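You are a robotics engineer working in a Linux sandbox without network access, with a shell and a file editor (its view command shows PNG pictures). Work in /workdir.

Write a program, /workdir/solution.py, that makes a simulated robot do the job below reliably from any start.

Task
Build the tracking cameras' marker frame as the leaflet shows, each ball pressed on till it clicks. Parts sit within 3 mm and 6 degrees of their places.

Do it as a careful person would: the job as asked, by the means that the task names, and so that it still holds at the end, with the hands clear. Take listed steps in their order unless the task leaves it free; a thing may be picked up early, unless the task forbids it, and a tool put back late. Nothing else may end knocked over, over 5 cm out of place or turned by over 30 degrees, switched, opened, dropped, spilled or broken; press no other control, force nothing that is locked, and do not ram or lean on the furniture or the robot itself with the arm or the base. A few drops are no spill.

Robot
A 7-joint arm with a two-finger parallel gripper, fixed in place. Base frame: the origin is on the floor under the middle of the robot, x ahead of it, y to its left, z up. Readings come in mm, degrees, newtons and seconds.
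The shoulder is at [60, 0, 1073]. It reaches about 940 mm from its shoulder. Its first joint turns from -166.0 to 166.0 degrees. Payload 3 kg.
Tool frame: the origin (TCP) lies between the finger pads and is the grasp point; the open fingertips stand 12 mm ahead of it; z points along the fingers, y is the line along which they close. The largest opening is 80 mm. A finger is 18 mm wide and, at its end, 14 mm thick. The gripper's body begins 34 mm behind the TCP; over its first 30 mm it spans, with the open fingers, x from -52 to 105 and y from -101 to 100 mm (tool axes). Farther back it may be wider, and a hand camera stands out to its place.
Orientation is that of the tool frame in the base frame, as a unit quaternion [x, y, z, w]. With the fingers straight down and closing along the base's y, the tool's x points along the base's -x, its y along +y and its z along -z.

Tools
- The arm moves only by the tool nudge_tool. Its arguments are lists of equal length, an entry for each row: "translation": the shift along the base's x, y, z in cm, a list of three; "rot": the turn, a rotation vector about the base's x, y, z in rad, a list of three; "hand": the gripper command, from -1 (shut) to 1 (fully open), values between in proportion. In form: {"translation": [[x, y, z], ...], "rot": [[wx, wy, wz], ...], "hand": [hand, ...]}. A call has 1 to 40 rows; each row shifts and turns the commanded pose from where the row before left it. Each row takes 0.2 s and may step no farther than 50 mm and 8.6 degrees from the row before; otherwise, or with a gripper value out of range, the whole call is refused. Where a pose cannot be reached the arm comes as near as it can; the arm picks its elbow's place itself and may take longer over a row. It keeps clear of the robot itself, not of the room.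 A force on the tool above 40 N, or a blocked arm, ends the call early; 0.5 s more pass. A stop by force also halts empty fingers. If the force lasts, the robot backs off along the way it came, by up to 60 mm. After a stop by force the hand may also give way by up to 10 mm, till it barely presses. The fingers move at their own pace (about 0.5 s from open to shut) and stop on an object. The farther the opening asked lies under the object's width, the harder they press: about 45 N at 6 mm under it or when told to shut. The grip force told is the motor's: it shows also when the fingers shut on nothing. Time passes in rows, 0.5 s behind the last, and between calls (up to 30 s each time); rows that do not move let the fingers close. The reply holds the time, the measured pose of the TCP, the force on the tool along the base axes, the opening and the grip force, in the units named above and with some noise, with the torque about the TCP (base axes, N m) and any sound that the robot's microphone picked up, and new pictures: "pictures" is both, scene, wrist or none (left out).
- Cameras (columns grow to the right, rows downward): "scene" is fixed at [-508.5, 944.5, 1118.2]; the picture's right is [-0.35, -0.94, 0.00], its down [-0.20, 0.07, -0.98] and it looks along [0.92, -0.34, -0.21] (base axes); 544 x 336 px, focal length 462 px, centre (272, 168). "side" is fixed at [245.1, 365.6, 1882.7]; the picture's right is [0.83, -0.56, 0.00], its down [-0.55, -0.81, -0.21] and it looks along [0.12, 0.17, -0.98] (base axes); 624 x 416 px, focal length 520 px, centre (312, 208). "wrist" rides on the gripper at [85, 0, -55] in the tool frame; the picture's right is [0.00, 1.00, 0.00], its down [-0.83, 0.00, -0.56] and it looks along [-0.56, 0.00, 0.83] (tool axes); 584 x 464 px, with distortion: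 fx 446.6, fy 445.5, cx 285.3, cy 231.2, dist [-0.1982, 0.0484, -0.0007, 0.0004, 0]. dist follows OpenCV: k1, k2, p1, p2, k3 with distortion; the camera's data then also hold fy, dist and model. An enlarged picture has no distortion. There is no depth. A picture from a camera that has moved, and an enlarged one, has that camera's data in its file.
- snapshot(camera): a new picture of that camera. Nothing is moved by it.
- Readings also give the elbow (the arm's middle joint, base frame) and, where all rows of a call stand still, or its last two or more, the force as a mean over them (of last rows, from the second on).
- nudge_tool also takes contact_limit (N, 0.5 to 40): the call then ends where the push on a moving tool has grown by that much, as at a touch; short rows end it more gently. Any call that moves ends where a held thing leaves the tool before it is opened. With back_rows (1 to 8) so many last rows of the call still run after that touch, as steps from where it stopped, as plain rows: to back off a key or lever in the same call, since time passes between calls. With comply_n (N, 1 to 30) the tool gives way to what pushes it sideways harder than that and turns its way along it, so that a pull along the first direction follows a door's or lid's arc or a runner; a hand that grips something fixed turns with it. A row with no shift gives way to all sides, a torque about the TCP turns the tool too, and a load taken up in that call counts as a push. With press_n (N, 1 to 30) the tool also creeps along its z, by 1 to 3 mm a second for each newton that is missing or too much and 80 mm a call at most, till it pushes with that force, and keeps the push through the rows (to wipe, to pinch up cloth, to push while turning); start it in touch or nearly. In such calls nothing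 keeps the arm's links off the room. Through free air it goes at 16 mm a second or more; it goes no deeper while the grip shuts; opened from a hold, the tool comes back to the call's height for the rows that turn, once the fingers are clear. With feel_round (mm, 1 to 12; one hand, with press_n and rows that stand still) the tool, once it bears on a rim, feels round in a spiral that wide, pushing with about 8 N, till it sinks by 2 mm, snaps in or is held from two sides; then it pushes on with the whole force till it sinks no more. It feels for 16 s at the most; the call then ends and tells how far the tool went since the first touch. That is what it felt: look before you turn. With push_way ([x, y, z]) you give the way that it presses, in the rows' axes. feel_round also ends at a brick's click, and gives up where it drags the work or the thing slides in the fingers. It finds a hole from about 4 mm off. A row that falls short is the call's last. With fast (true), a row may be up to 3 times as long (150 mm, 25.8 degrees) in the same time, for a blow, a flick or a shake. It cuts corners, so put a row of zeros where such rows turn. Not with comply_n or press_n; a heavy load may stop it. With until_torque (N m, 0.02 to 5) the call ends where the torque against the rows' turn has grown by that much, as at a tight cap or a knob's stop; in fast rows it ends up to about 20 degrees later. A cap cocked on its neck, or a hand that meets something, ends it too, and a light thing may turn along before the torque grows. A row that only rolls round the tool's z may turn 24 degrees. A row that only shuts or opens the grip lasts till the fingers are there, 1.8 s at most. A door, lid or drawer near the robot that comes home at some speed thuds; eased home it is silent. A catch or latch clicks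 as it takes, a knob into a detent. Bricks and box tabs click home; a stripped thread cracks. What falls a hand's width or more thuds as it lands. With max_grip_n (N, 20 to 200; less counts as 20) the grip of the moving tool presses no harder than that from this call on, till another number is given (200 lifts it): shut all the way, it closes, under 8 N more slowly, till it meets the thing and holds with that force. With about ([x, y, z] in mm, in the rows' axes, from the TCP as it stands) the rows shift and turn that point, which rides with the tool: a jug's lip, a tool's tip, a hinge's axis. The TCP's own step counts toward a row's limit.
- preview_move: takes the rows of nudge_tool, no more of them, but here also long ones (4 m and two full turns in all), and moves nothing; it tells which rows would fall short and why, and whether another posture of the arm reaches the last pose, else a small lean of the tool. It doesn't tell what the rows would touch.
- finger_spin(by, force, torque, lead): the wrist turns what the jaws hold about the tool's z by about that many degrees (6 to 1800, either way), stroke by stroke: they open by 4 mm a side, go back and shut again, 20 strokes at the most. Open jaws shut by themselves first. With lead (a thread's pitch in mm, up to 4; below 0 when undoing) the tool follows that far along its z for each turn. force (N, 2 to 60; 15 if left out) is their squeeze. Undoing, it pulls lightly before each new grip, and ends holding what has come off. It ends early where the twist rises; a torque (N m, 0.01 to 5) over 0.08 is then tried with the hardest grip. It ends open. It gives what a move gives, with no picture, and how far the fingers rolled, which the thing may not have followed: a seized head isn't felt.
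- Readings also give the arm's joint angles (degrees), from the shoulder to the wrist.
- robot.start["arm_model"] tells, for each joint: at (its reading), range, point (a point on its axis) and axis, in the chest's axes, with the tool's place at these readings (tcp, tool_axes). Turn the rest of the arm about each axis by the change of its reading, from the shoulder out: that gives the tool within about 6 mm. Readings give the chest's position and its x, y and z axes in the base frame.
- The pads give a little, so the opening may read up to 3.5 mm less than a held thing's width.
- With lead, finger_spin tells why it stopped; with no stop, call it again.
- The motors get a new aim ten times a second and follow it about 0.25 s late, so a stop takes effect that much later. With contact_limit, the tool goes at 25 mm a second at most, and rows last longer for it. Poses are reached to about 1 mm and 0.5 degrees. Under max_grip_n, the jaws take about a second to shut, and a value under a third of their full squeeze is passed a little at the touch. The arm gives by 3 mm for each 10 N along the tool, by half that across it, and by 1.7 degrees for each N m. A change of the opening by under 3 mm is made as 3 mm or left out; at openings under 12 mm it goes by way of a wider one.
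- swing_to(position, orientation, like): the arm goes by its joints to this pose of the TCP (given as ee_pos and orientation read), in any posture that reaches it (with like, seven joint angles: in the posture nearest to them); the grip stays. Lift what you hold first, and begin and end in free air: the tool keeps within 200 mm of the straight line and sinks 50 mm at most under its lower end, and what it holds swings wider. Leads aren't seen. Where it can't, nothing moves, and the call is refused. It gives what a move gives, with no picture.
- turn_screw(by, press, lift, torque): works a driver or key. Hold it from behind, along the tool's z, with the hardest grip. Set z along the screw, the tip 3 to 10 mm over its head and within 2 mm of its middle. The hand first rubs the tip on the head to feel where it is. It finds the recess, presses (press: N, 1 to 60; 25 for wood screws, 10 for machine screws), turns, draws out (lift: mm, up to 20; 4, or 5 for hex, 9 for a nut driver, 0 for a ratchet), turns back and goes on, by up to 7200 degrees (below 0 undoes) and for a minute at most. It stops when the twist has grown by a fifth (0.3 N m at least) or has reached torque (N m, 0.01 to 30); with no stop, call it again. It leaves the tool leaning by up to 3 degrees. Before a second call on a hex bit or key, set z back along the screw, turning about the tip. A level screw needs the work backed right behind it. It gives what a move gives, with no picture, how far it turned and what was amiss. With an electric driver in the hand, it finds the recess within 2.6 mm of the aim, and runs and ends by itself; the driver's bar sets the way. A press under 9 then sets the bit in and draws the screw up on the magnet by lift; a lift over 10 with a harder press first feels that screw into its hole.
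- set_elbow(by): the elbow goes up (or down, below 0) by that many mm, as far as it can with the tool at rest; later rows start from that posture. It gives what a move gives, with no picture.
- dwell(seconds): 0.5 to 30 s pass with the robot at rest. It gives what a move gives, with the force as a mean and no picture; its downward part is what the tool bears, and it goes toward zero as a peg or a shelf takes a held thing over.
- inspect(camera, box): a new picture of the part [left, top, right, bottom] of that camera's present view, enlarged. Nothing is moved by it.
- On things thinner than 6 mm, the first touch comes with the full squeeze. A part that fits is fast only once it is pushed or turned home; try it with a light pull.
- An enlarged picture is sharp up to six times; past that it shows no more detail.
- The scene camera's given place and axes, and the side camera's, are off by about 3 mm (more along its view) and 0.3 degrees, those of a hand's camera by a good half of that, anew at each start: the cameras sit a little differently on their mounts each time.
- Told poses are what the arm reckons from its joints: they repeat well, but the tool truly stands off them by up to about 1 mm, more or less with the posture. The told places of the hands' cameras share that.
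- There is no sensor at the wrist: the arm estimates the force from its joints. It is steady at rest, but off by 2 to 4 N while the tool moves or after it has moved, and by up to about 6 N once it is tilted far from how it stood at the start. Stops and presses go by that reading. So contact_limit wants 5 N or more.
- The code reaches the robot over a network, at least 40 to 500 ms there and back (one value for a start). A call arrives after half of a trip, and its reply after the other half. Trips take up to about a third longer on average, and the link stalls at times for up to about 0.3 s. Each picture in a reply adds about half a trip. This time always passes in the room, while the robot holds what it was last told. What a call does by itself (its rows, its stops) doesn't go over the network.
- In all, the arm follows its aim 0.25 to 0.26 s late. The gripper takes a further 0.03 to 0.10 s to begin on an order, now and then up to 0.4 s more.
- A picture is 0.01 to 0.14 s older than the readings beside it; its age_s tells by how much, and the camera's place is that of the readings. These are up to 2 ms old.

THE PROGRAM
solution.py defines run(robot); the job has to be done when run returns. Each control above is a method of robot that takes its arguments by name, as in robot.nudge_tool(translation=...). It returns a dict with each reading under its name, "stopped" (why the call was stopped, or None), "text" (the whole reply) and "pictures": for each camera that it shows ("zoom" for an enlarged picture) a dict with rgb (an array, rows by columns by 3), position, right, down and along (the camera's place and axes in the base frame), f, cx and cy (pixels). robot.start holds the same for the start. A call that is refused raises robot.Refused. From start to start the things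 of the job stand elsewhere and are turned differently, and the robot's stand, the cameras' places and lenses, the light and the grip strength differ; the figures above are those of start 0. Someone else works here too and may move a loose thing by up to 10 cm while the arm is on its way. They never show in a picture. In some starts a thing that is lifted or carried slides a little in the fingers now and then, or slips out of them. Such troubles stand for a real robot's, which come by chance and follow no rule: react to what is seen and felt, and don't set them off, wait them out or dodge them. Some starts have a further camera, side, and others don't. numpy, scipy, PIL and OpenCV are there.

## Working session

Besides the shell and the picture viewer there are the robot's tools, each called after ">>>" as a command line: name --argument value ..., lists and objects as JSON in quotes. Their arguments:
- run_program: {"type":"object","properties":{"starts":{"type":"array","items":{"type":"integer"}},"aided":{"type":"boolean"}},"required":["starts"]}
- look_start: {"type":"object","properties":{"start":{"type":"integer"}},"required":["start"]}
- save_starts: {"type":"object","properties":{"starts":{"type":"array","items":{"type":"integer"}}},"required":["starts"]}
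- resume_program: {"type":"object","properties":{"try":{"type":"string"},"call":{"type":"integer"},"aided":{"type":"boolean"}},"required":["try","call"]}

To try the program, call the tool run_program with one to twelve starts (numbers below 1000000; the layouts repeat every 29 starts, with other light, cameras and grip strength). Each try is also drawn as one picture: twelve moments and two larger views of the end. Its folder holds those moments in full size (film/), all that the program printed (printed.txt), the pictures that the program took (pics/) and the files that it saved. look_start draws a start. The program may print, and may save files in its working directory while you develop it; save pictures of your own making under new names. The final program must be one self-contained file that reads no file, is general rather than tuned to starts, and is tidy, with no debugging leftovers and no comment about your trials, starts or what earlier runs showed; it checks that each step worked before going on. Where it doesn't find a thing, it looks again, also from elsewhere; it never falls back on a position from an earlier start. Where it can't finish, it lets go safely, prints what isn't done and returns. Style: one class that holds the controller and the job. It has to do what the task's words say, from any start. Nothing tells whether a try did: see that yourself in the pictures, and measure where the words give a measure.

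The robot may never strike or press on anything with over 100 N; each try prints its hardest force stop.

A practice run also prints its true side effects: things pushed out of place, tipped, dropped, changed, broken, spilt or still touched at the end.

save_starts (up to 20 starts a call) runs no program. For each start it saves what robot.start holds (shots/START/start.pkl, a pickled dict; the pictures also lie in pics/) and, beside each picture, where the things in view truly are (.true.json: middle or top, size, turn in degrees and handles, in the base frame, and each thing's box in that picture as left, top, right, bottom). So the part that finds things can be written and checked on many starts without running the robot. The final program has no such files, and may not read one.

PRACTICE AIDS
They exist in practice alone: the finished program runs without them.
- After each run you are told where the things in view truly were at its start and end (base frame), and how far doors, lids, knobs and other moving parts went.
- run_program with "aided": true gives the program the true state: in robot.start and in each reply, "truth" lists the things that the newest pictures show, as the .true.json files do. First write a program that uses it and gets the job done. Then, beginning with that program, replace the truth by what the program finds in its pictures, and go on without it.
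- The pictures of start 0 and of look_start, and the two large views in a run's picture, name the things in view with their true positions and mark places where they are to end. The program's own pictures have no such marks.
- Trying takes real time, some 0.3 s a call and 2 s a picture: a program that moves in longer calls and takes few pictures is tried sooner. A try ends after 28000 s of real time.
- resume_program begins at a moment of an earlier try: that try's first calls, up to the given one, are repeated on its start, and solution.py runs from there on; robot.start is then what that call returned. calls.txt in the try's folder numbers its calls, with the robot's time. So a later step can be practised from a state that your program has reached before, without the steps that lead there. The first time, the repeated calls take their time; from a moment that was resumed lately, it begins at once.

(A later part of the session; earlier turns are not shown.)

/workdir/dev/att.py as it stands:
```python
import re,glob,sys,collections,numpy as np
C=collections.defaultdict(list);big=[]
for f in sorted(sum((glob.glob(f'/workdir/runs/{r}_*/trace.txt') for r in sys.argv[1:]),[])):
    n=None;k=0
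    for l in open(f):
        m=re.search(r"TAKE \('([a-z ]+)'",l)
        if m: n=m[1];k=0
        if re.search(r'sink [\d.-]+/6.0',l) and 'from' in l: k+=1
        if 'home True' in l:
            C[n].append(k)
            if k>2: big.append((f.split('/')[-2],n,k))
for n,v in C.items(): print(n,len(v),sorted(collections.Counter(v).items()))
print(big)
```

```bash
cd /workdir; ls; python dev/att.py 040; cat runs/040_start168/trace.txt | head -150
```

```text
__pycache__
build.sh
dev
mont.py
ov.py
pics
plan.py
runs
shots
solution.py
src
start0
tmp
red arm 12 [(1, 12)]
green arm 12 [(1, 12)]
blue post 12 [(1, 12)]
green post 12 [(1, 12)]
red post 12 [(1, 11), (2, 1)]
first ball 12 [(1, 11), (2, 1)]
second ball 12 [(1, 12)]
third ball 12 [(1, 11), (2, 1)]
[]
[18 p8] SURVEY cpu 16.6 table 775.2 ll442,784,0 hh774,291,0 bb607,431,0 ra283,561,-0 ga268,730,0 bp795,313,6 gp755,350,6 rp635,246,0 fb714,306,22 sb754,269,22 tb796,230,22
[61 p14] CALIB table 775.52 sup 0.93 mount [ 0.76 -0.07  0.85] [-0.01  0.06 -0.  ]
[82 p22] SURVEY cpu 3.8 table 775.5 ll443,787,0 hh774,292,0 bb605,432,0 ra283,562,-0 ga267,731,0 bp795,314,6 gp755,352,6 rp635,248,0 fb713,308,22 sb754,269,22 tb794,233,22
[82 p22] SITE () () cost 6.1 cpu 24.0 grip [25.46 25.46 15.  ] tilt 0 [605.41 431.67] 98 -> [465.41 471.67] -7
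[82 p22] TAKE ('block',) () cost 6.1 cpu 0.0 grip [25.46 25.46 15.  ] tilt 0 [605.41 431.67] 98 -> [465.41 471.67] -7
[117 p23]    loc block 1 d [-0.07 -0.17  0.  ] -0.02 sup 0.90 z 0.00
[124 p24]    loc block 1 d [-0.09 -0.04  0.  ] -0.01 sup 0.92 z 0.00
[127 p24]    width 45.8 F [-1.1, -1.9, 2.6] q [  39   46    2   93   -2   41 -101]
[141 p25]    loc block 1 d [ 1.17 -2.64  0.  ] 6.06 sup 0.93 z 0.00
[141 p25] SITE () () cost 4.4 cpu 22.4 grip [25.46 25.46 15.  ] tilt 0 [466.44 468.89] -0 -> [466.44 468.89] -0
[141 p25] TAKE ('red arm',) () cost 0.4 cpu 0.0 grip [54.  0. 16.] tilt 10 [282.78 562.28] 113 -> [490.74 468.72] -0
[167 p26]    loc red arm 1 d [0.42 0.47 0.  ] -0.18 sup 0.97 z -0.00
[173 p27]    loc red arm 1 d [-0.01  0.02  0.  ] 0.05 sup 1.00 z -0.00
[176 p27]    width 25.9 F [1.1, -1.0, 0.9] q [ 72  43   2  97 -10  48 -32]
[185 p27]    rows True 25 z 50/75 dq [ 12.   1. -15.  -0.  12.   1.  -7.]
[187 p28]    grip red arm d [0.51 0.85 0.  ] [0.  0.  0.1] tcp [53.44 -0.33 16.38] 
[187 p28]    loc block 1 d [0.19 0.25 0.  ] -0.01 sup 0.79 z 0.00
[189 p29]    grip red arm d [ 0.   -0.01 -0.  ] [ 0.   -0.    0.05] tcp [53.44 -0.36 16.38] 
[189 p29]    loc block 1 d [ 0.   -0.02  0.  ] 0.04 sup 0.84 z 0.00
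[190 p30]    grip red arm d [-0.  0. -0.] [0. 0. 0.] tcp [53.44 -0.37 16.38] 
[190 p30]    loc block 1 d [0.5  0.04 0.  ] -0.00 sup 0.86 z 0.00
[208 p30]    sink 7.1/6.0 lag -0.2 F [1.4, 0.0, -0.1] drift [-0.1 -0.1] from [-0.24  0.47 -0.69] [-0.05 -0.09 -0.09]
[215 p30]    sink 14.7/17.2 lag 3.1 F [-1.2, -2.2, 8.1] drift [ 0.  -0.2]
[215 p30]    home True over -0.4 [-1.2, -2.2, 8.1] None
[220 p31]    loc red arm 1 d [-0.82 -0.17  0.  ] -0.12 sup 0.99 z 0.00
[220 p31] TAKE ('green arm',) () cost 0.5 cpu 0.0 grip [66.  0. 16.] tilt 10 [267.4  730.52] -29 -> [467.28 493.45] 90
[223 p32]    loc green arm 1 d [0.32 0.6  0.  ] 0.08 sup 0.90 z 0.00
[230 p33]    loc green arm 1 d [-0.1   0.61  0.  ] -0.04 sup 0.87 z 0.00
[233 p33]    width 25.9 F [1.5, -1.2, 0.3] q [67 56  1 74 12 49 88]
[238 p33] DROP green arm at [293.26 670.48 801.25] from (array([326., 699., 791.]), 232.7) ['stopped in row 6: the held thing left the tool; the commanded pose is now the measured one'] ['follow_corners', '<genexpr>', '_follow2', 'follow']
Setback: the green arm has left the fingers.
[258 p41] SURVEY cpu 8.4 table 775.5 ll442,784,0 hh774,292,0 bb467,468,0 ga279,715,0 bp795,314,6 gp755,352,6 rp634,247,0 fb713,308,22 sb755,269,22 tb795,231,22
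[284 p44] EXAM green arm [331.84 682.16 785.52] yaw -32 tilt 0 cpu 5 TRUE ((0, 0, 0),)
[284 p44] TAKE ('green arm',) () cost 0.6 cpu 0.0 grip [66.  0. 16.] tilt 10 [278.61 715.85] -32 -> [466.88 492.23] 90
[294 p45]    loc green arm 1 d [0.22 0.25 0.  ] -0.05 sup 0.89 z 0.00
[300 p46]    loc green arm 1 d [-0.31  0.15  0.  ] -0.07 sup 0.86 z 0.00
[302 p46]    width 25.9 F [0.8, 0.5, 1.5] q [66 54  1 79 13 46 90]
[310 p46]    rows True 20 z 26/75 dq [-11.   1.  14.  -0. -11.   1.   6.]
[311 p47]    grip green arm d [-0.1   0.09  0.  ] [-0.    0.    0.07] tcp [65.86 -0.38 15.54] 
[311 p47]    loc block 1 d [0.12 0.75 0.  ] -0.04 sup 0.86 z 0.00
[313 p48]    grip green arm d [-0.01 -0.01  0.  ] [ 0.   -0.    0.02] tcp [65.87 -0.4  15.54] 
[313 p48]    loc block 1 d [-0.12  0.26  0.  ] 0.05 sup 0.93 z 0.00
[314 p49]    grip green arm d [ 0.01 -0.    0.  ] [0.   0.   0.01] tcp [65.86 -0.4  15.54] 
[314 p49]    loc block 1 d [ 0.19 -0.11  0.  ] -0.03 sup 0.96 z 0.00
[332 p49]    sink 7.0/6.0 lag -0.0 F [0.6, 0.3, -0.1] drift [-0.2 -0.4] from [ 0.48 -0.15 -0.15] [-0.23 -0.25 -0.18]
[339 p49]    sink 15.5/17.8 lag 2.5 F [1.3, -2.4, 4.8] drift [0.  0.4]
[339 p49]    home True over -0.5 [1.3, -2.4, 4.8] None
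[344 p50]    loc green arm 1 d [-0.36 -0.58  0.  ] -0.07 sup 0.94 z 0.00
[344 p50] TAKE ('blue post',) () cost 0.2 cpu 0.0 grip [ 0.  0. 89.] tilt 10 [794.89 314.28] 2 -> [466.9  468.83] -0
[350 p51]    loc blue post 1 d [ 0.07 -0.03  0.  ] -0.00 sup 1.00 z 6.00
[357 p52]    loc blue post 1 d [-0.   -0.28  0.  ] -0.00 sup 1.00 z 6.00
[359 p52]    width 16.3 F [1.9, -0.6, 0.3] q [  24   55   -1   66   -4   50 -156]
[372 p52]    rows True 28 z 62/134 dq [-1.  0.  1. -0. -0.  0.  0.]
[373 p53]    grip blue post d [0.41 0.37 0.  ] [ 0.33 -0.    0.  ] tcp [-0.36  0.17 89.18] 
[373 p53]    loc block 1 d [-0.04 -0.02  0.  ] -0.02 sup 0.89 z 0.00
[375 p54]    grip blue post d [ 0.07  0.04 -0.  ] [0.09 0.   0.  ] tcp [-0.43  0.29 89.17] 
[375 p54]    loc block 1 d [-0.21 -0.05  0.  ] -0.01 sup 0.87 z 0.00
[378 p55]    grip blue post d [ 0.02  0.01 -0.  ] [ 0.03  0.   -0.  ] tcp [-0.46  0.32 89.17] 
[378 p55]    loc block 1 d [-0.2   0.08  0.  ] 0.01 sup 0.89 z 0.00
[384 p55]    sink 6.2/6.0 lag -0.4 F [1.3, 0.0, 0.9] drift [0.1 0.1] from [ 0.12  0.11 -0.3 ] [0.05 0.12 0.43]
[391 p55]    sink 12.4/14.5 lag 3.2 F [0.4, -1.9, 7.0] drift [0.  0.1]
[391 p55]    home True over -0.9 [0.4, -1.9, 7.0] None
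[396 p56]    loc blue post 1 d [0.09 0.05 0.  ] 0.00 sup 1.00 z 4.00
[396 p56] TAKE ('green post',) () cost 0.0 cpu 0.0 grip [ 0.  0. 59.] tilt 10 [754.58 351.78] 2 -> [467.95 605.13] -0
[399 p57]    loc green post 1 d [0.08 0.06 0.  ] -0.00 sup 0.99 z 6.00
[406 p58]    loc green post 1 d [ 0.29 -0.41  0.  ] -0.00 sup 1.00 z 6.00
[409 p58]    width 16.3 F [0.5, 1.8, 0.2] q [  27   53    0   74   -7   44 -150]
[420 p58]    rows True 30 z 26/75 dq [-0. -0.  0.  0. -0.  0. -0.]
[421 p59]    grip green post d [-0.25 -1.07 -0.  ] [-0.05  0.   -0.  ] tcp [ 0.07  0.27 59.18] 
[421 p59]    loc green arm 1 d [-0.36 -0.41  0.  ] -0.18 sup 0.97 z 0.00
[424 p60]    grip green post d [ 0.02 -0.03  0.  ] [-0.02 -0.   -0.  ] tcp [ 0.05  0.29 59.18] 
[424 p60]    loc green arm 1 d [-0.02  0.03  0.  ] 0.04 sup 0.95 z 0.00
[426 p61]    grip green post d [ 0.2  -0.03  0.  ] [-0.02 -0.   -0.  ] tcp [-0.15  0.3  59.18] 
[426 p61]    loc green arm 1 d [0.07 0.13 0.  ] 0.01 sup 0.93 z 0.00
[442 p61]    sink 7.3/6.0 lag -0.4 F [1.2, -0.6, 0.1] drift [ 0.3 -0.2] from [0.11 0.11 0.1 ] [ 0.02 -0.    0.01]
[448 p61]    sink 10.9/13.8 lag 2.7 F [-0.7, -1.9, 6.5] drift [0.4 0.1]
[448 p61]    home True over -0.1 [-0.7, -1.9, 6.5] None
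[453 p62]    loc green post 1 d [0.53 0.16 0.  ] 0.00 sup 1.00 z 4.00
[453 p62] TAKE ('red post',) () cost 0.5 cpu 0.0 grip [ 0.  0. 34.] tilt 10 [634.4 247.3] 165 -> [643.   466.63] 135
[458 p63]    loc red post 1 d [ 0.01 -0.47  0.  ] -0.00 sup 1.00 z 0.00
[464 p64]    loc red post 1 d [-0.43 -0.35  0.  ] -0.00 sup 1.00 z 0.00
[467 p64]    width 16.3 F [-0.3, 0.2, 0.4] q [ 22  38   0 102   8  48  31]
[475 p64]    rows True 18 z 26/75 dq [ 1. -0. -1.  0.  1. -0. -1.]
[476 p65]    grip red post d [-0. -0.  0.] [ 0.  0. -0.] tcp [ 0.46  0.31 34.08] 
[476 p65]    loc red arm 1 d [-0.31  0.84  0.  ] -0.05 sup 1.00 z 0.00
[479 p66]    grip red post d [0. 0. 0.] [-0. -0. -0.] tcp [ 0.46  0.31 34.08] 
[479 p66]    loc red arm 1 d [ 0.01 -0.14  0.  ] -0.03 sup 1.00 z 0.00
[482 p67]    grip red post d [ 0. -0.  0.] [ 0. -0.  0.] tcp [ 0.46  0.31 34.08] 
[482 p67]    loc red arm 1 d [-0.12  0.14  0.  ] 0.04 sup 1.00 z 0.00
[499 p67]    sink 6.1/6.0 lag -0.1 F [0.8, 0.4, 1.8] drift [ 0.2 -0.9] from [ 0.36 -0.2   0.1 ] [ 0.1   0.17 -0.26]
[506 p67]    sink 12.4/15.0 lag 3.5 F [1.1, -2.2, 7.8] drift [0.9 0.7]
[506 p67]    home True over -0.4 [1.1, -2.2, 7.8] None
[510 p68]    loc red post 1 d [-0.03 -0.01  0.  ] 0.00 sup 1.00 z 4.00
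[510 p68] TAKE ('first ball',) () cost 0.6 cpu 0.0 grip [ 0.   0.  18.5] tilt 10 [713.03 307.57] -13 -> [466.46 468.84] -0
[518 p69]    loc first ball 1 d [0.8  0.54 0.  ] 0.00 sup 1.00 z 22.00
[524 p70]    loc first ball 1 d [-0.21  0.01  0.  ] 0.00 sup 0.96 z 22.00
[527 p70]    width 23.0 F [1.4, -0.4, 1.1] q [  26   46    0   91  -11   36 -132]
[534 p70] DROP first ball at [609.56 376.45 813.13] from (array([713., 308., 816.]), 527.2) ['stopped in row 13: the held thing left the tool; the commanded pose is now the measured one'] ['follow_corners', '<genexpr>', '_follow2', 'follow']
Setback: the first ball has left the fingers.
[557 p78] SURVEY cpu 21.3 table 775.5 ll442,787,0 hh774,292,0 bb467,468,0 sb753,270,22 tb795,231,22 fb604,261,0
[592 p81] EXAM first ball [599.6  262.33 787.42] yaw -3 tilt 79 cpu 6 TRUE ((0, 0, 0),)
[592 p81] PARK ('first ball',) () cost 1.5 cpu 1.5 grip [-4.45  0.   19.36] tilt 73 [584.43 263.07] -3 -> [694.47 304.66] 2
[592 p81] PARK ('first ball',) (79.0,) cost 0.2 cpu 2.9 grip [-4.45  0.   19.36] tilt -69 [584.43 263.07] -3 -> [590.42 268.96] -23
[592 p81] TAKE ('first ball',) () cost 1.5 cpu 0.0 grip [-4.45  0.   19.36] tilt 73 [584.43 263.07] -3 -> [694.47 304.66] 2
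[611 p82]    loc first ball 1 d [-0.   -0.14 -0.02] -0.07 sup 0.93 z 8.94
[618 p83]    loc first ball 1 d [ 0.48 -7.07  2.46] 4.71 sup 0.97 z 8.94
[620 p83]    width 23.0 F [-1.3, -0.6, 0.2] q [  22   36    3  110    2   39 -154]
[629 p83]    rows True 25 z 42/58 dq [ 61.  61. -75.   6. 144. -79. -65.]
[630 p83]    STOP None None [-0.7, -0.8, -1.0] [-1.22  0.37 -7.63] ['out of reach, approached as far as the arm can: row 1 (row 1: joint 6 at its end (1 is at the shoulder); short by 7.0 mm and 1.0 degrees)']
[631 p83]    STOP None None [1.1, -2.2, -1.8] [18.29 10.49 -1.1 ] ['out of reach, approached as far as the arm can: row 1 (row 1: joint 2, 6 at its end (1 is at the shoulder); short by 21.0 mm and 1.0 degrees)']
[643 p83]    rows True 9 z 45/88 dq [ 83.   6. -92.   4.  48. -39. -16.]
[647 p83]    rows True 9 z 141/316 dq [ 68.  53. -93.   7.  83. -54. -34.]
[647 p83]    swing True [ 689.72  304.53 1110.25] [  27.   11.   -0.  112. -125.   26.  -22.] [ 94.  64. -93. 119. -41. -29. -56.]
[650 p83]    STOP None None [0.5, -3.6, -0.9] [ -0.72   0.07 105.25] ['out of reach, approached as far as the arm can: row 5 (row 5: joint 6 at its end (1 is at the shoulder); short by 30.0 mm and 1.0 degrees)']
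Setback: the hand was stopped on its way.
[653 p83] PARK ('first ball',) (0,) cost 0.3 cpu 0.8 grip [ 0.   0.  18.5] tilt 10 [693.47 303.91] 136 -> [613.47 303.91] 136
[665 p83]    rows True 22 z 58/194 dq [ 21.   6. -36.  -2.  25.  15.  -6.]
[669 p83]    STOP stopped in row 3: the force on the tool passed its limit at 40 N (the readings are from after the stop); the commanded pose is now the measured one None [-2.5, -0.9, 1.8] [ 0.21  0.59 10.65] []
Setback: the hand was stopped on its way.
[671 p83]    sink 1.2/250.0 lag 2.8 F [-3.8, -1.1, 5.5] drift [0.2 0.3]
[695 p91] SURVEY cpu 39.0 table 775.5 ll443,787,0 hh776,292,0 bb467,468,0 sb802,228,22 tb774,230,22 fb609,302,0
[742 p94] EXAM first ball [608.38 301.41 791.  ] yaw -0 tilt 0 cpu 6 TRUE ((0, 0, 0),)
[742 p94] TAKE ('first ball',) () cost 0.2 cpu 0.0 grip [ 0.   0.  18.5] tilt 10 [608.38 301.41] 180 -> [466.75 468.46] 180
[753 p95]    loc first ball 1 d [-0.05 -0.01  0.  ] -0.00 sup 0.85 z 0.00
[759 p96]    loc first ball 1 d [-0.03 -0.16  0.  ] -0.00 sup 0.94 z 0.00
[762 p96]    width 23.0 F [0.5, -1.5, 1.4] q [ 28  40   0 101   6  48  24]
[771 p96]    rows True 21 z 26/176 dq [-5.  0.  5.  0. -2. -0.  1.]
[772 p97]    grip first ball d [-0.07 -0.57 -0.  ] [-0.44  0.    0.  ] tcp [-0.08  0.3  18.68] 
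[772 p97]    loc blue post 1 d [0.01 0.76 0.  ] 0.00 sup 0.98 z 4.00
[775 p98]    grip first ball d [-0.   -0.11  0.  ] [-0.19  0.    0.  ] tcp [-0.08  0.35 18.68] 
[775 p98]    loc blue post 1 d [ 0.03 -0.09  0.  ] 0.00 sup 0.99 z 4.00
[777 p99]    grip first ball d [-0.   -0.02  0.  ] [-0.06  0.    0.  ] tcp [-0.08  0.35 18.68] 
[777 p99]    loc blue post 1 d [-0.08  0.28  0.  ] 0.00 sup 0.99 z 4.00
[785 p99]    sink 6.2/6.0 lag 0.7 F [0.3, 0.0, 3.1] drift [0.1 0.2] from [-0.15 -0.1  -0.6 ] [-0.19  0.13 -0.28]
[791 p99]    home True over -0.0 [-1.2, -1.5, 16.1] snap
[796 p100]    loc first ball 1 d [0.01 0.21 0.  ] 0.00 sup 0.92 z 115.00
[796 p100] TAKE ('second ball',) () cost 1.0 cpu 0.0 grip [ 0.   0.  18.5] tilt 10 [801.85 228.46] 2 -> [467.34 604.76] -0
[802 p101]    loc second ball 1 d [-4.63  4.52  0.  ] -0.00 sup 1.00 z 22.00
[809 p102]    loc second ball 1 d [ 0.15 -0.29  0.  ] -0.00 sup 0.96 z 22.00
[811 p102]    width 22.7 F [0.9, -0.2, 0.6] q [  18   54    0   76   -5   40 -160]
[825 p102]    rows True 39 z 74/146 dq [-1.  0.  2. -0. -1.  0.  1.]
[826 p103]    grip second ball d [-0.4  -0.58  0.01] [0.51 0.01 0.  ] tcp [-0.86  0.05 18.17] 
[826 p103]    loc green post 1 d [ 0.25 -1.64  0.  ] 0.00 sup 1.00 z 4.00
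[829 p104]    grip second ball d [0.02 0.05 0.  ] [ 0.69  0.01 -0.  ] tcp [-0.88  0.23 18.17] 
[829 p104]    loc green post 1 d [-0.25 -0.04  0.  ] 0.00 sup 1.00 z 4.00
[831 p105]    grip second ball d [-0.    0.05 -0.  ] [0.35 0.01 0.  ] tcp [-0.88  0.29 18.17] 
[831 p105]    loc green post 1 d [0.03 0.04 0.  ] 0.00 sup 1.00 z 4.00
[839 p105]    sink 6.6/6.0 lag -0.3 F [0.4, -2.1, 0.4] drift [-0.1  0.3] from [0.13 0.   0.11] [ 0.26 -0.1  -0.1 ]
[847 p105]    home True over 0.2 [0.8, -3.6, 14.6] snap
[852 p106]    loc second ball 1 d [-0.27  0.45  0.  ] 0.00 sup 0.86 z 85.00
```

```bash
cd /workdir; sed -n 150,200p runs/040_start168/trace.txt; ls runs/040_start168 runs/040_start168/film; cat runs/040_start168/printed.txt | tail -30; sed -n 1,400p runs/040_start168/calls.txt | awk '$0 ~ /6[0-9][0-9]\.[0-9]/' | cut -c1-260 | head -60
```

```text
[852 p106]    loc second ball 1 d [-0.27  0.45  0.  ] 0.00 sup 0.86 z 85.00
[865 p109] EXAM third ball [773.52 239.61 812.6 ] yaw -22 tilt 150 cpu 5 TRUE ((0, 0, 0),)
[865 p109] PARK ('third ball',) () cost inf cpu 0.4 grip [-2.27  0.   14.56] tilt 36 [766.35 242.51] -22 -> [706.35 182.51] -22
[865 p109] PARK ('third ball',) (79.0,) cost inf cpu 1.1 grip [-2.27  0.   14.56] tilt 20 [766.35 242.51] -22 -> [692.27 188.2 ] -22
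[865 p109] PARK ('third ball',) (115.0,) cost 1.1 cpu 1.3 grip [-2.27  0.   14.56] tilt 20 [766.35 242.51] -22 -> [633.35 227.77] -22
[865 p109] PARK ('third ball',) (150.0,) cost 0.9 cpu 1.8 grip [-2.27  0.   14.56] tilt 20 [766.35 242.51] -22 -> [719.18 165.41] -22
[865 p109] TAKE ('third ball',) () cost 1.1 cpu 0.0 grip [-2.27  0.   14.56] tilt 20 [766.35 242.51] -22 -> [633.35 227.77] -22
[883 p110]    loc third ball 1 d [-0.26 -0.26  0.15] -0.64 sup 0.97 z 50.47
[890 p111]    loc third ball 1 d [-0.29 -0.13  0.17] 0.99 sup 0.90 z 50.47
[892 p111]    width 22.7 F [1.6, -0.4, 1.3] q [  19   52    1   80  -11   41 -132]
[899 p111]    rows True 15 z 56/89 dq [ 49.  17. -54.   3.  38. -31. -14.]
[905 p112]    grip third ball d [-0.56  1.26 -1.38] [4.04 1.05 0.36] tcp [-0.78 -0.15 15.87] LOOSE
[913 p112]    sink 5.6/12.0 lag 1.3 F [-0.9, -2.5, 4.4] drift [ 0.4 -0.3]
[918 p112] SET [633.35 227.77 795.84] True
[932 p115] EXAM third ball [653.95 228.92 789.3 ] yaw -42 tilt 115 cpu 6 TRUE ((0, 0, 0),)
[932 p115] PARK ('third ball',) () cost inf cpu 0.5 grip [-4.08  0.   16.6 ] tilt 86 [643.5  238.27] -42 -> [643.5  238.27] -42
[932 p115] PARK ('third ball',) (79.0,) cost 0.1 cpu 1.6 grip [-4.08  0.   16.6 ] tilt 55 [643.5  238.27] -42 -> [632.18 248.4 ] -42
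[932 p115] PARK ('third ball',) (115.0,) cost 0.0 cpu 2.4 grip [-4.08  0.   16.6 ] tilt -75 [643.5  238.27] -42 -> [633.05 247.63] -42
[932 p115] TAKE ('third ball',) () cost 0.1 cpu 0.0 grip [-4.08  0.   16.6 ] tilt 55 [643.5  238.27] -42 -> [632.18 248.4 ] -42
[949 p116]    loc third ball 1 d [ 0.03 -0.39 -0.07] -0.03 sup 0.75 z 20.32
[955 p117]    loc third ball 1 d [-0.08  0.44  0.16] 0.43 sup 0.89 z 20.32
[959 p117]    width 23.0 F [0.9, -0.6, 0.4] q [  21   38    1  109  -19   30 -100]
[964 p117]    rows True 11 z 44/58 dq [ 24.   3. -27.   2.  15. -12.  -6.]
[967 p118]    grip third ball d [ 2.77 -0.05 -1.21] [ 1.48 -8.61  0.23] tcp [-3.66 -0.2  18.62] LOOSE
[975 p118]    sink 5.9/12.0 lag 0.9 F [1.2, -0.9, 3.8] drift [-0.2 -0.3]
[980 p118] SET [632.18 248.4  784.46] True
[993 p121] EXAM third ball [656.22 227.82 787.42] yaw -42 tilt 79 cpu 6 TRUE ((0, 0, 0),)
[993 p121] PARK ('third ball',) () cost 0.5 cpu 1.4 grip [-4.45  0.   19.36] tilt 52 [644.94 238.  ] -42 -> [644.94 238.  ] -42
[993 p121] PARK ('third ball',) (79.0,) cost 0.0 cpu 2.3 grip [-4.45  0.   19.36] tilt -69 [644.94 238.  ] -42 -> [633.66 248.18] -42
[993 p121] TAKE ('third ball',) () cost 0.5 cpu 0.0 grip [-4.45  0.   19.36] tilt 52 [644.94 238.  ] -42 -> [644.94 238.  ] -42
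[1010 p122]    loc third ball 1 d [ 3.49  0.1  17.98] 0.05 sup 0.78 z 8.94
[1016 p123]    loc third ball 1 d [ 1.65 -2.08  8.48] 1.12 sup 0.91 z 8.94
[1020 p123]    width 22.7 F [-0.3, -1.3, -0.2] q [  14   49   -1   86   25   64 -140]
[1026 p123]    rows True 18 z 37/47 dq [ 44.  14. -49.   3.  36. -25. -15.]
[1032 p123] DROP third ball at [644.69 238.62 807.78] from (array([678., 208., 792.]), 1019.6) ['stops so far: 1, the hardest at 40 N', 'stopped in row 3: the held thing left the tool; the commanded pose is now the measured one'] ['travel', 'move', '_follow2', 'follow']
Setback: the third ball has left the fingers.
[1054 p131] SURVEY cpu 24.7 table 775.5 ll442,785,0 hh777,291,0 bb467,468,0 tb652,236,0
[1091 p134] EXAM third ball [648.48 234.83 791.  ] yaw -0 tilt 0 cpu 6 TRUE ((0, 0, 0),)
[1091 p134] TAKE ('third ball',) () cost 0.4 cpu 0.0 grip [ 0.   0.  18.5] tilt 10 [648.48 234.83] -90 -> [642.87 466.59] -90
[1103 p135]    loc third ball 1 d [-0.39 -0.05  0.  ] -0.00 sup 0.76 z 0.00
[1110 p136]    loc third ball 1 d [ 0.19 -0.22  0.  ] -0.00 sup 0.86 z 0.00
[1112 p136]    width 23.0 F [0.0, -1.5, -0.1] q [ 22  40   1 104 -15  42 -55]
[1120 p136]    rows True 20 z 26/121 dq [-3.  0.  5. -0. -4.  1.  2.]
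[1122 p137]    grip third ball d [-0.31 -0.44 -0.  ] [-0.22  0.    0.  ] tcp [ 0.64  0.16 18.68] 
[1122 p137]    loc red post 1 d [-0.89  0.74  0.  ] -0.00 sup 1.00 z 4.00
[1125 p138]    grip third ball d [-0.   -0.02 -0.  ] [0.1 0.  0. ] tcp [ 0.64  0.21 18.68] 
[1125 p138]    loc red post 1 d [-0.01  0.    0.  ] 0.00 sup 1.00 z 4.00
[1128 p139]    grip third ball d [ 0.01  0.02 -0.  ] [ 0.13  0.   -0.  ] tcp [ 0.63  0.23 18.68] 
[1128 p139]    loc red post 1 d [-0.13  0.25  0.  ] 0.00 sup 1.00 z 4.00
[1147 p139]    sink 6.2/6.0 lag 1.0 F [-0.2, -1.6, 2.6] drift [0.5 0.1] from [-0.07 -0.73 -0.7 ] [ 0.13  0.09 -0.05]
[1153 p139]    home True over -0.1 [-1.5, -2.1, 14.5] snap
runs/040_start168:
calls.txt
film
film.png
log.pkl
pics
printed.txt
solution.py
trace.txt

runs/040_start168/film:
00_0s.png
01_37s.png
02_76s.png
03_136s.png
04_196s.png
05_273s.png
06_344s.png
07_483s.png
08_618s.png
09_771s.png
10_1081s.png
11_1170s.png
Setback: the green arm has left the fingers.
Setback: the first ball has left the fingers.
Setback: the hand was stopped on its way.
Setback: the hand was stopped on its way.
Setback: the third ball has left the fingers.
The frame is built.
cpu 274
369 604.1 s nudge_tool
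370 607.5 s swing_to
371 611.0 s swing_to
372 611.1 s snapshot
373 617.5 s nudge_tool
374 617.7 s snapshot
375 618.8 s nudge_tool
376 620.2 s nudge_tool
377 621.8 s nudge_tool
378 622.7 s nudge_tool
379 628.9 s nudge_tool
380 629.9 s nudge_tool
381 631.0 s nudge_tool
382 632.0 s nudge_tool
383 633.0 s nudge_tool
384 634.1 s nudge_tool
385 635.1 s nudge_tool
386 636.2 s nudge_tool
387 637.4 s nudge_tool
388 638.5 s nudge_tool
389 640.5 s swing_to
390 643.1 s nudge_tool
391 647.1 s nudge_tool
392 649.5 s nudge_tool
393 650.3 s nudge_tool
394 652.0 s nudge_tool
395 652.8 s nudge_tool
396 662.8 s nudge_tool
397 665.3 s nudge_tool
398 667.4 s swing_to
399 668.9 s nudge_tool
400 669.8 s nudge_tool
```

```bash
cd /workdir; wc -l src/*.py; cat src/e_*.py
```

```text
  169 src/a_head.py
  222 src/b_vision.py
  265 src/c_survey.py
  109 src/d_kin.py
  155 src/e_parts.py
  884 src/f_job.py
 1804 total


Kind = namedtuple("Kind", "width opening depth sag firm loose slips")
Upset = namedtuple("Upset", "slack slips doubt")
Plan = namedtuple("Plan", "cost grip way")

# Each part with the one that carries it, in the leaflet's order.
BASES = {"red arm": "block", "green arm": "block",
         "blue post": "block", "green post": "green arm", "red post": "red arm",
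         **dict(zip(BALLS, POST_LENGTH))}
SEATS = {"red arm": level((24.3, 0, 0)), "green arm": level((0, 24.3, 0), 90),
         **{post: level((ARM_LENGTH.get(BASES[post], HOLE_FROM_END) - HOLE_FROM_END, 0, THICKNESS - SPIGOT))
            for post in POST_LENGTH},
         **{ball: level((0, 0, POST_LENGTH[BASES[ball]] - STUD)) for ball in BALLS}}
HOLDER_SLOTS = {"post": [(x, y, HOLDER_HEIGHT - SPIGOT) for x in (-55, 0, 55) for y in (-30, 30)],
                "ball": [(x, y, HOLDER_HEIGHT) for x in (-55, 0, 55) for y in (-30, 30)]}
HOLDER_SPOTS = [*lattice((-67, -27, 0, 27, 67), (-45, 45), [HOLDER_HEIGHT]), *lattice((-67, 67), [0], [HOLDER_HEIGHT])]

# sag: the room kept under a carried part, as it may slide down.
# firm and loose: how far a part may be off in the fingers, as taken and once it has moved in them.
# slips: the slides, rolls and pitches from which a part that has moved is sought.
KINDS = {
    "block": Kind(width=46, opening=62, depth=0, sag=0, firm=None, loose=None, slips=None),
    "arm": Kind(width=26, opening=44, depth=THICKNESS, sag=12, firm=(1, 1, 0, 0, 0, 1), loose=(1, 1, 3, 0.5, 5, 1),
                slips=lattice(range(0, 13, 3), [0], (-8, 0, 8))),
    "post": Kind(width=17, opening=32, depth=SPIGOT, sag=21, firm=(1, 1, 0, 0.3, 0.1, 0),
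                 loose=(0.3, 1, 3, 0.3, 0.1, 0), slips=lattice(range(0, 31, 3), [0], [0])),
    "ball": Kind(width=23, opening=40, depth=STUD, sag=0, firm=(1, 0.6, 0, 2, 0.1, 0), loose=(0.7, 0.4, 2, 6, 4, 0),
                 slips=[(slide, 4.6 * side * slide, pitch)
                        for slide, side, pitch in lattice((1, 3, 5), (-1, 0, 1), (-9, 0, 9))]),
}
# The same for a part that has got to the edge of the pads; doubt: how many times better it must match.
UPSETS = {
    "post": Upset(slack=(2, 1, 4, 1, 5, 0), slips=lattice(range(14, 36, 5), [0], range(-24, 25, 12)), doubt=1.15),
    "ball": Upset(slack=(3, 0.5, 3, 6, 8, 0), slips=lattice((-3, 0, 4), (-8, 0, 8), (-30, -12, 0)), doubt=1.8),
}
MARGINS = {"leaflet": 14.0, "red post": 7.0}
BLOCKED = 6.0
CLEARANCE = 26.0
HOVER = 80.0
MOST_SKEW = 1.8

# Where a part is tried till it goes in: twice at the aim, then on a honeycomb round it, from the middle outwards.
HONEYCOMB = lattice(range(-4, 5), range(-3, 4)) @ [[0.7, 0], [0.35, 0.6]]
OFFSETS = [(0, 0), *sorted(HONEYCOMB, key=lambda offset: np.hypot(offset[0], 1.3 * offset[1]))[:29]]


def kind_of(name):
    return name.split()[-1]


def is_round(name):
    return kind_of(name) in ("post", "ball")


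def play_of(name, pose):
    """How far a part's turn on the table is sought beside the expected one."""
    return 0 if is_round(name) and not 40 < tilt_of(pose) < 170 else 20 if name in BALLS else 4


def opening_for(name, pose):
    """How wide the fingers open for a part: wider for a ball on its side, which may still be rolling."""
    return KINDS[kind_of(name)].opening + 12 * (name in BALLS and is_lying(pose))


def footprint(name):
    return CLOUDS[name][CLOUDS[name][:, 2] == 0][::2]


def place_all(poses, points):
    return points @ np.swapaxes(poses[..., :3, :3], -1, -2) + poses[..., None, :3, 3]


def levels(rows, height):
    """Level poses from rows of x, y and yaw."""
    poses = np.tile(level((0, 0, height)), (len(rows), 1, 1))
    poses[:, :2, 3], poses[:, :3, 0], poses[:, :3, 1] = rows[:, :2], heading(rows[:, 2]), heading(rows[:, 2] + 90)
    return poses


def slide_way(start, goal, count):
    first = np.array([*start[:2, 3], yaw_of(start)])
    change = np.array([*(goal - start)[:2, 3], wrap(yaw_of(goal) - first[2])])
    return levels(np.linspace(first, first + change, count), start[2, 3])


def spun(name, pose):
    """The poses of a part that cannot be told from the given one."""
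    return pose @ levels(lattice([0], [0], np.arange(0, 360, 360 if play_of(name, pose) else 15)), 0)


def grips_of(name, pose=np.eye(4), anyhow=False):
    """The tool's poses on a part, and their costs. Unless anyhow, they suit fitting it or standing it up."""
    if name == "block":
        options = [(hand_pose(36 * heading(45) + 15 * UP, yaw, tilt), tilt / 30)
                   for yaw in (45, 225) for tilt in (0, 18)]
    elif name in ARM_LENGTH:
        stations = np.linspace(32, ARM_LENGTH[name] - 16, 6) if anyhow else (42, 54, 66)
        options = [(hand_pose((x, 0, 16), yaw, tilt), abs(x - 60) / 60 + abs(tilt - 10) / 40)
                   for x in stations for yaw in (180, 0)[:1 + anyhow] for tilt in (-10, 0, 10, 22)]
    elif is_lying(pose):
        rest, top = resting(name, 0, tilt_of(pose) if name in BALLS else LYING[name]), BOUNDS[name][1, 2]
        stations = [BALL_CENTRE] if name in BALLS else np.linspace(top - 16, 24 if anyhow else top * 0.65, 4)
        asides = (-5, 0, 5) if name in BALLS and anyhow else [0]
        yaws = range(0, 360, 10 if name in BALLS else 180) if anyhow else [0]
        tilts, easiest = ((-22, -5, 10, 27, 42), 10) if anyhow else ((-27, -21, -14, -6, 2), -21)
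        upright = np.linalg.inv(rest)
        options = [(upright @ hand_pose(place(rest, z * UP) * FLAT + aside * heading(yaw) + 17 * UP, yaw, tilt),
                    (stations[0] - z) / 150 + abs(aside) / 8 + abs(heading(yaw)[1]) + abs(tilt - easiest) / 30)
                   for z, aside, yaw, tilt in lattice(stations, asides, yaws, tilts)]
    else:
        heights = POST_LENGTH[name] - np.array([28, 20]) if name in POST_LENGTH else [BALL_CENTRE]
        options = [(hand_pose((0, 0, z), 0, tilt), (z - heights[0]) / 8 + abs(tilt - 10) / 25)
                   for z in heights for tilt in (0, 10, 20, 30, 45)[:4 + (anyhow and name in POST_LENGTH)]]
    return tuple(map(np.array, zip(*options)))


def presses_of(name, pose, bearing):
    """The poses of the shut fingers on the back of a flat part or of a lying post, in its frame, and their costs."""
    length = np.ptp(BOUNDS[name], axis=0).max()
    if not is_round(name):
        options = [((BOUNDS[name][0, 0] + share * length, 0, THICKNESS), bearing + turn, tilt,
                    3 * abs(share - 0.5) + 1.5 * (tilt > 35))
                   for share, turn, tilt in lattice((0.25, 0.5, 0.75), (-25, -5, 15), (20, 35, 45))]
    else:
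        choices = lattice((0.35, 0.55, 0.75), (-5, 0, 5), range(0, 360, 30), (0, 18, 38))
        options = [((-8.4, aside, share * length), yaw_of(pose) + turn, tilt, 3 * abs(share - 0.55) + abs(aside) / 5)
                   for share, aside, turn, tilt in choices if tilt == 0 or abs(heading(turn)[0]) > 0.8]
    tools = [hand_pose(place(pose, spot), yaw, tilt) @ make_pose((8, 0, -11) if tilt else (0, 0, -12))
             for spot, yaw, tilt, _ in options]
    return np.linalg.inv(pose) @ tools, np.array([option[-1] for option in options])


def clouds_of(parts, *left_out):
    return {name: place(pose, CLOUDS[name]) for name, pose in parts.items() if name not in left_out}


def completed(parts):
    """The block and any other given parts, with the rest as they stand once they are fitted."""
    parts = dict(parts)
    for name, base in BASES.items():
        parts.setdefault(name, parts[base] @ SEATS[name])
    return parts


def frame_before(name, block):
    """Points that the frame takes up by the time that a part's turn comes."""
    later = list(BASES)[list(BASES).index(name):]
    return np.vstack([*clouds_of(completed({"block": block}), *later).values()])


def swept(frames, boxes):
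    """Points that fill the boxes in all of the frames."""
    points = np.vstack([lattice(*(np.linspace(a, b, int((b - a) / 15) + 2) for a, b in box.T)) for box in boxes])
    return np.unique(np.rint(np.vstack([place(frame, points) for frame in frames]) / 12), axis=0) * 12
```

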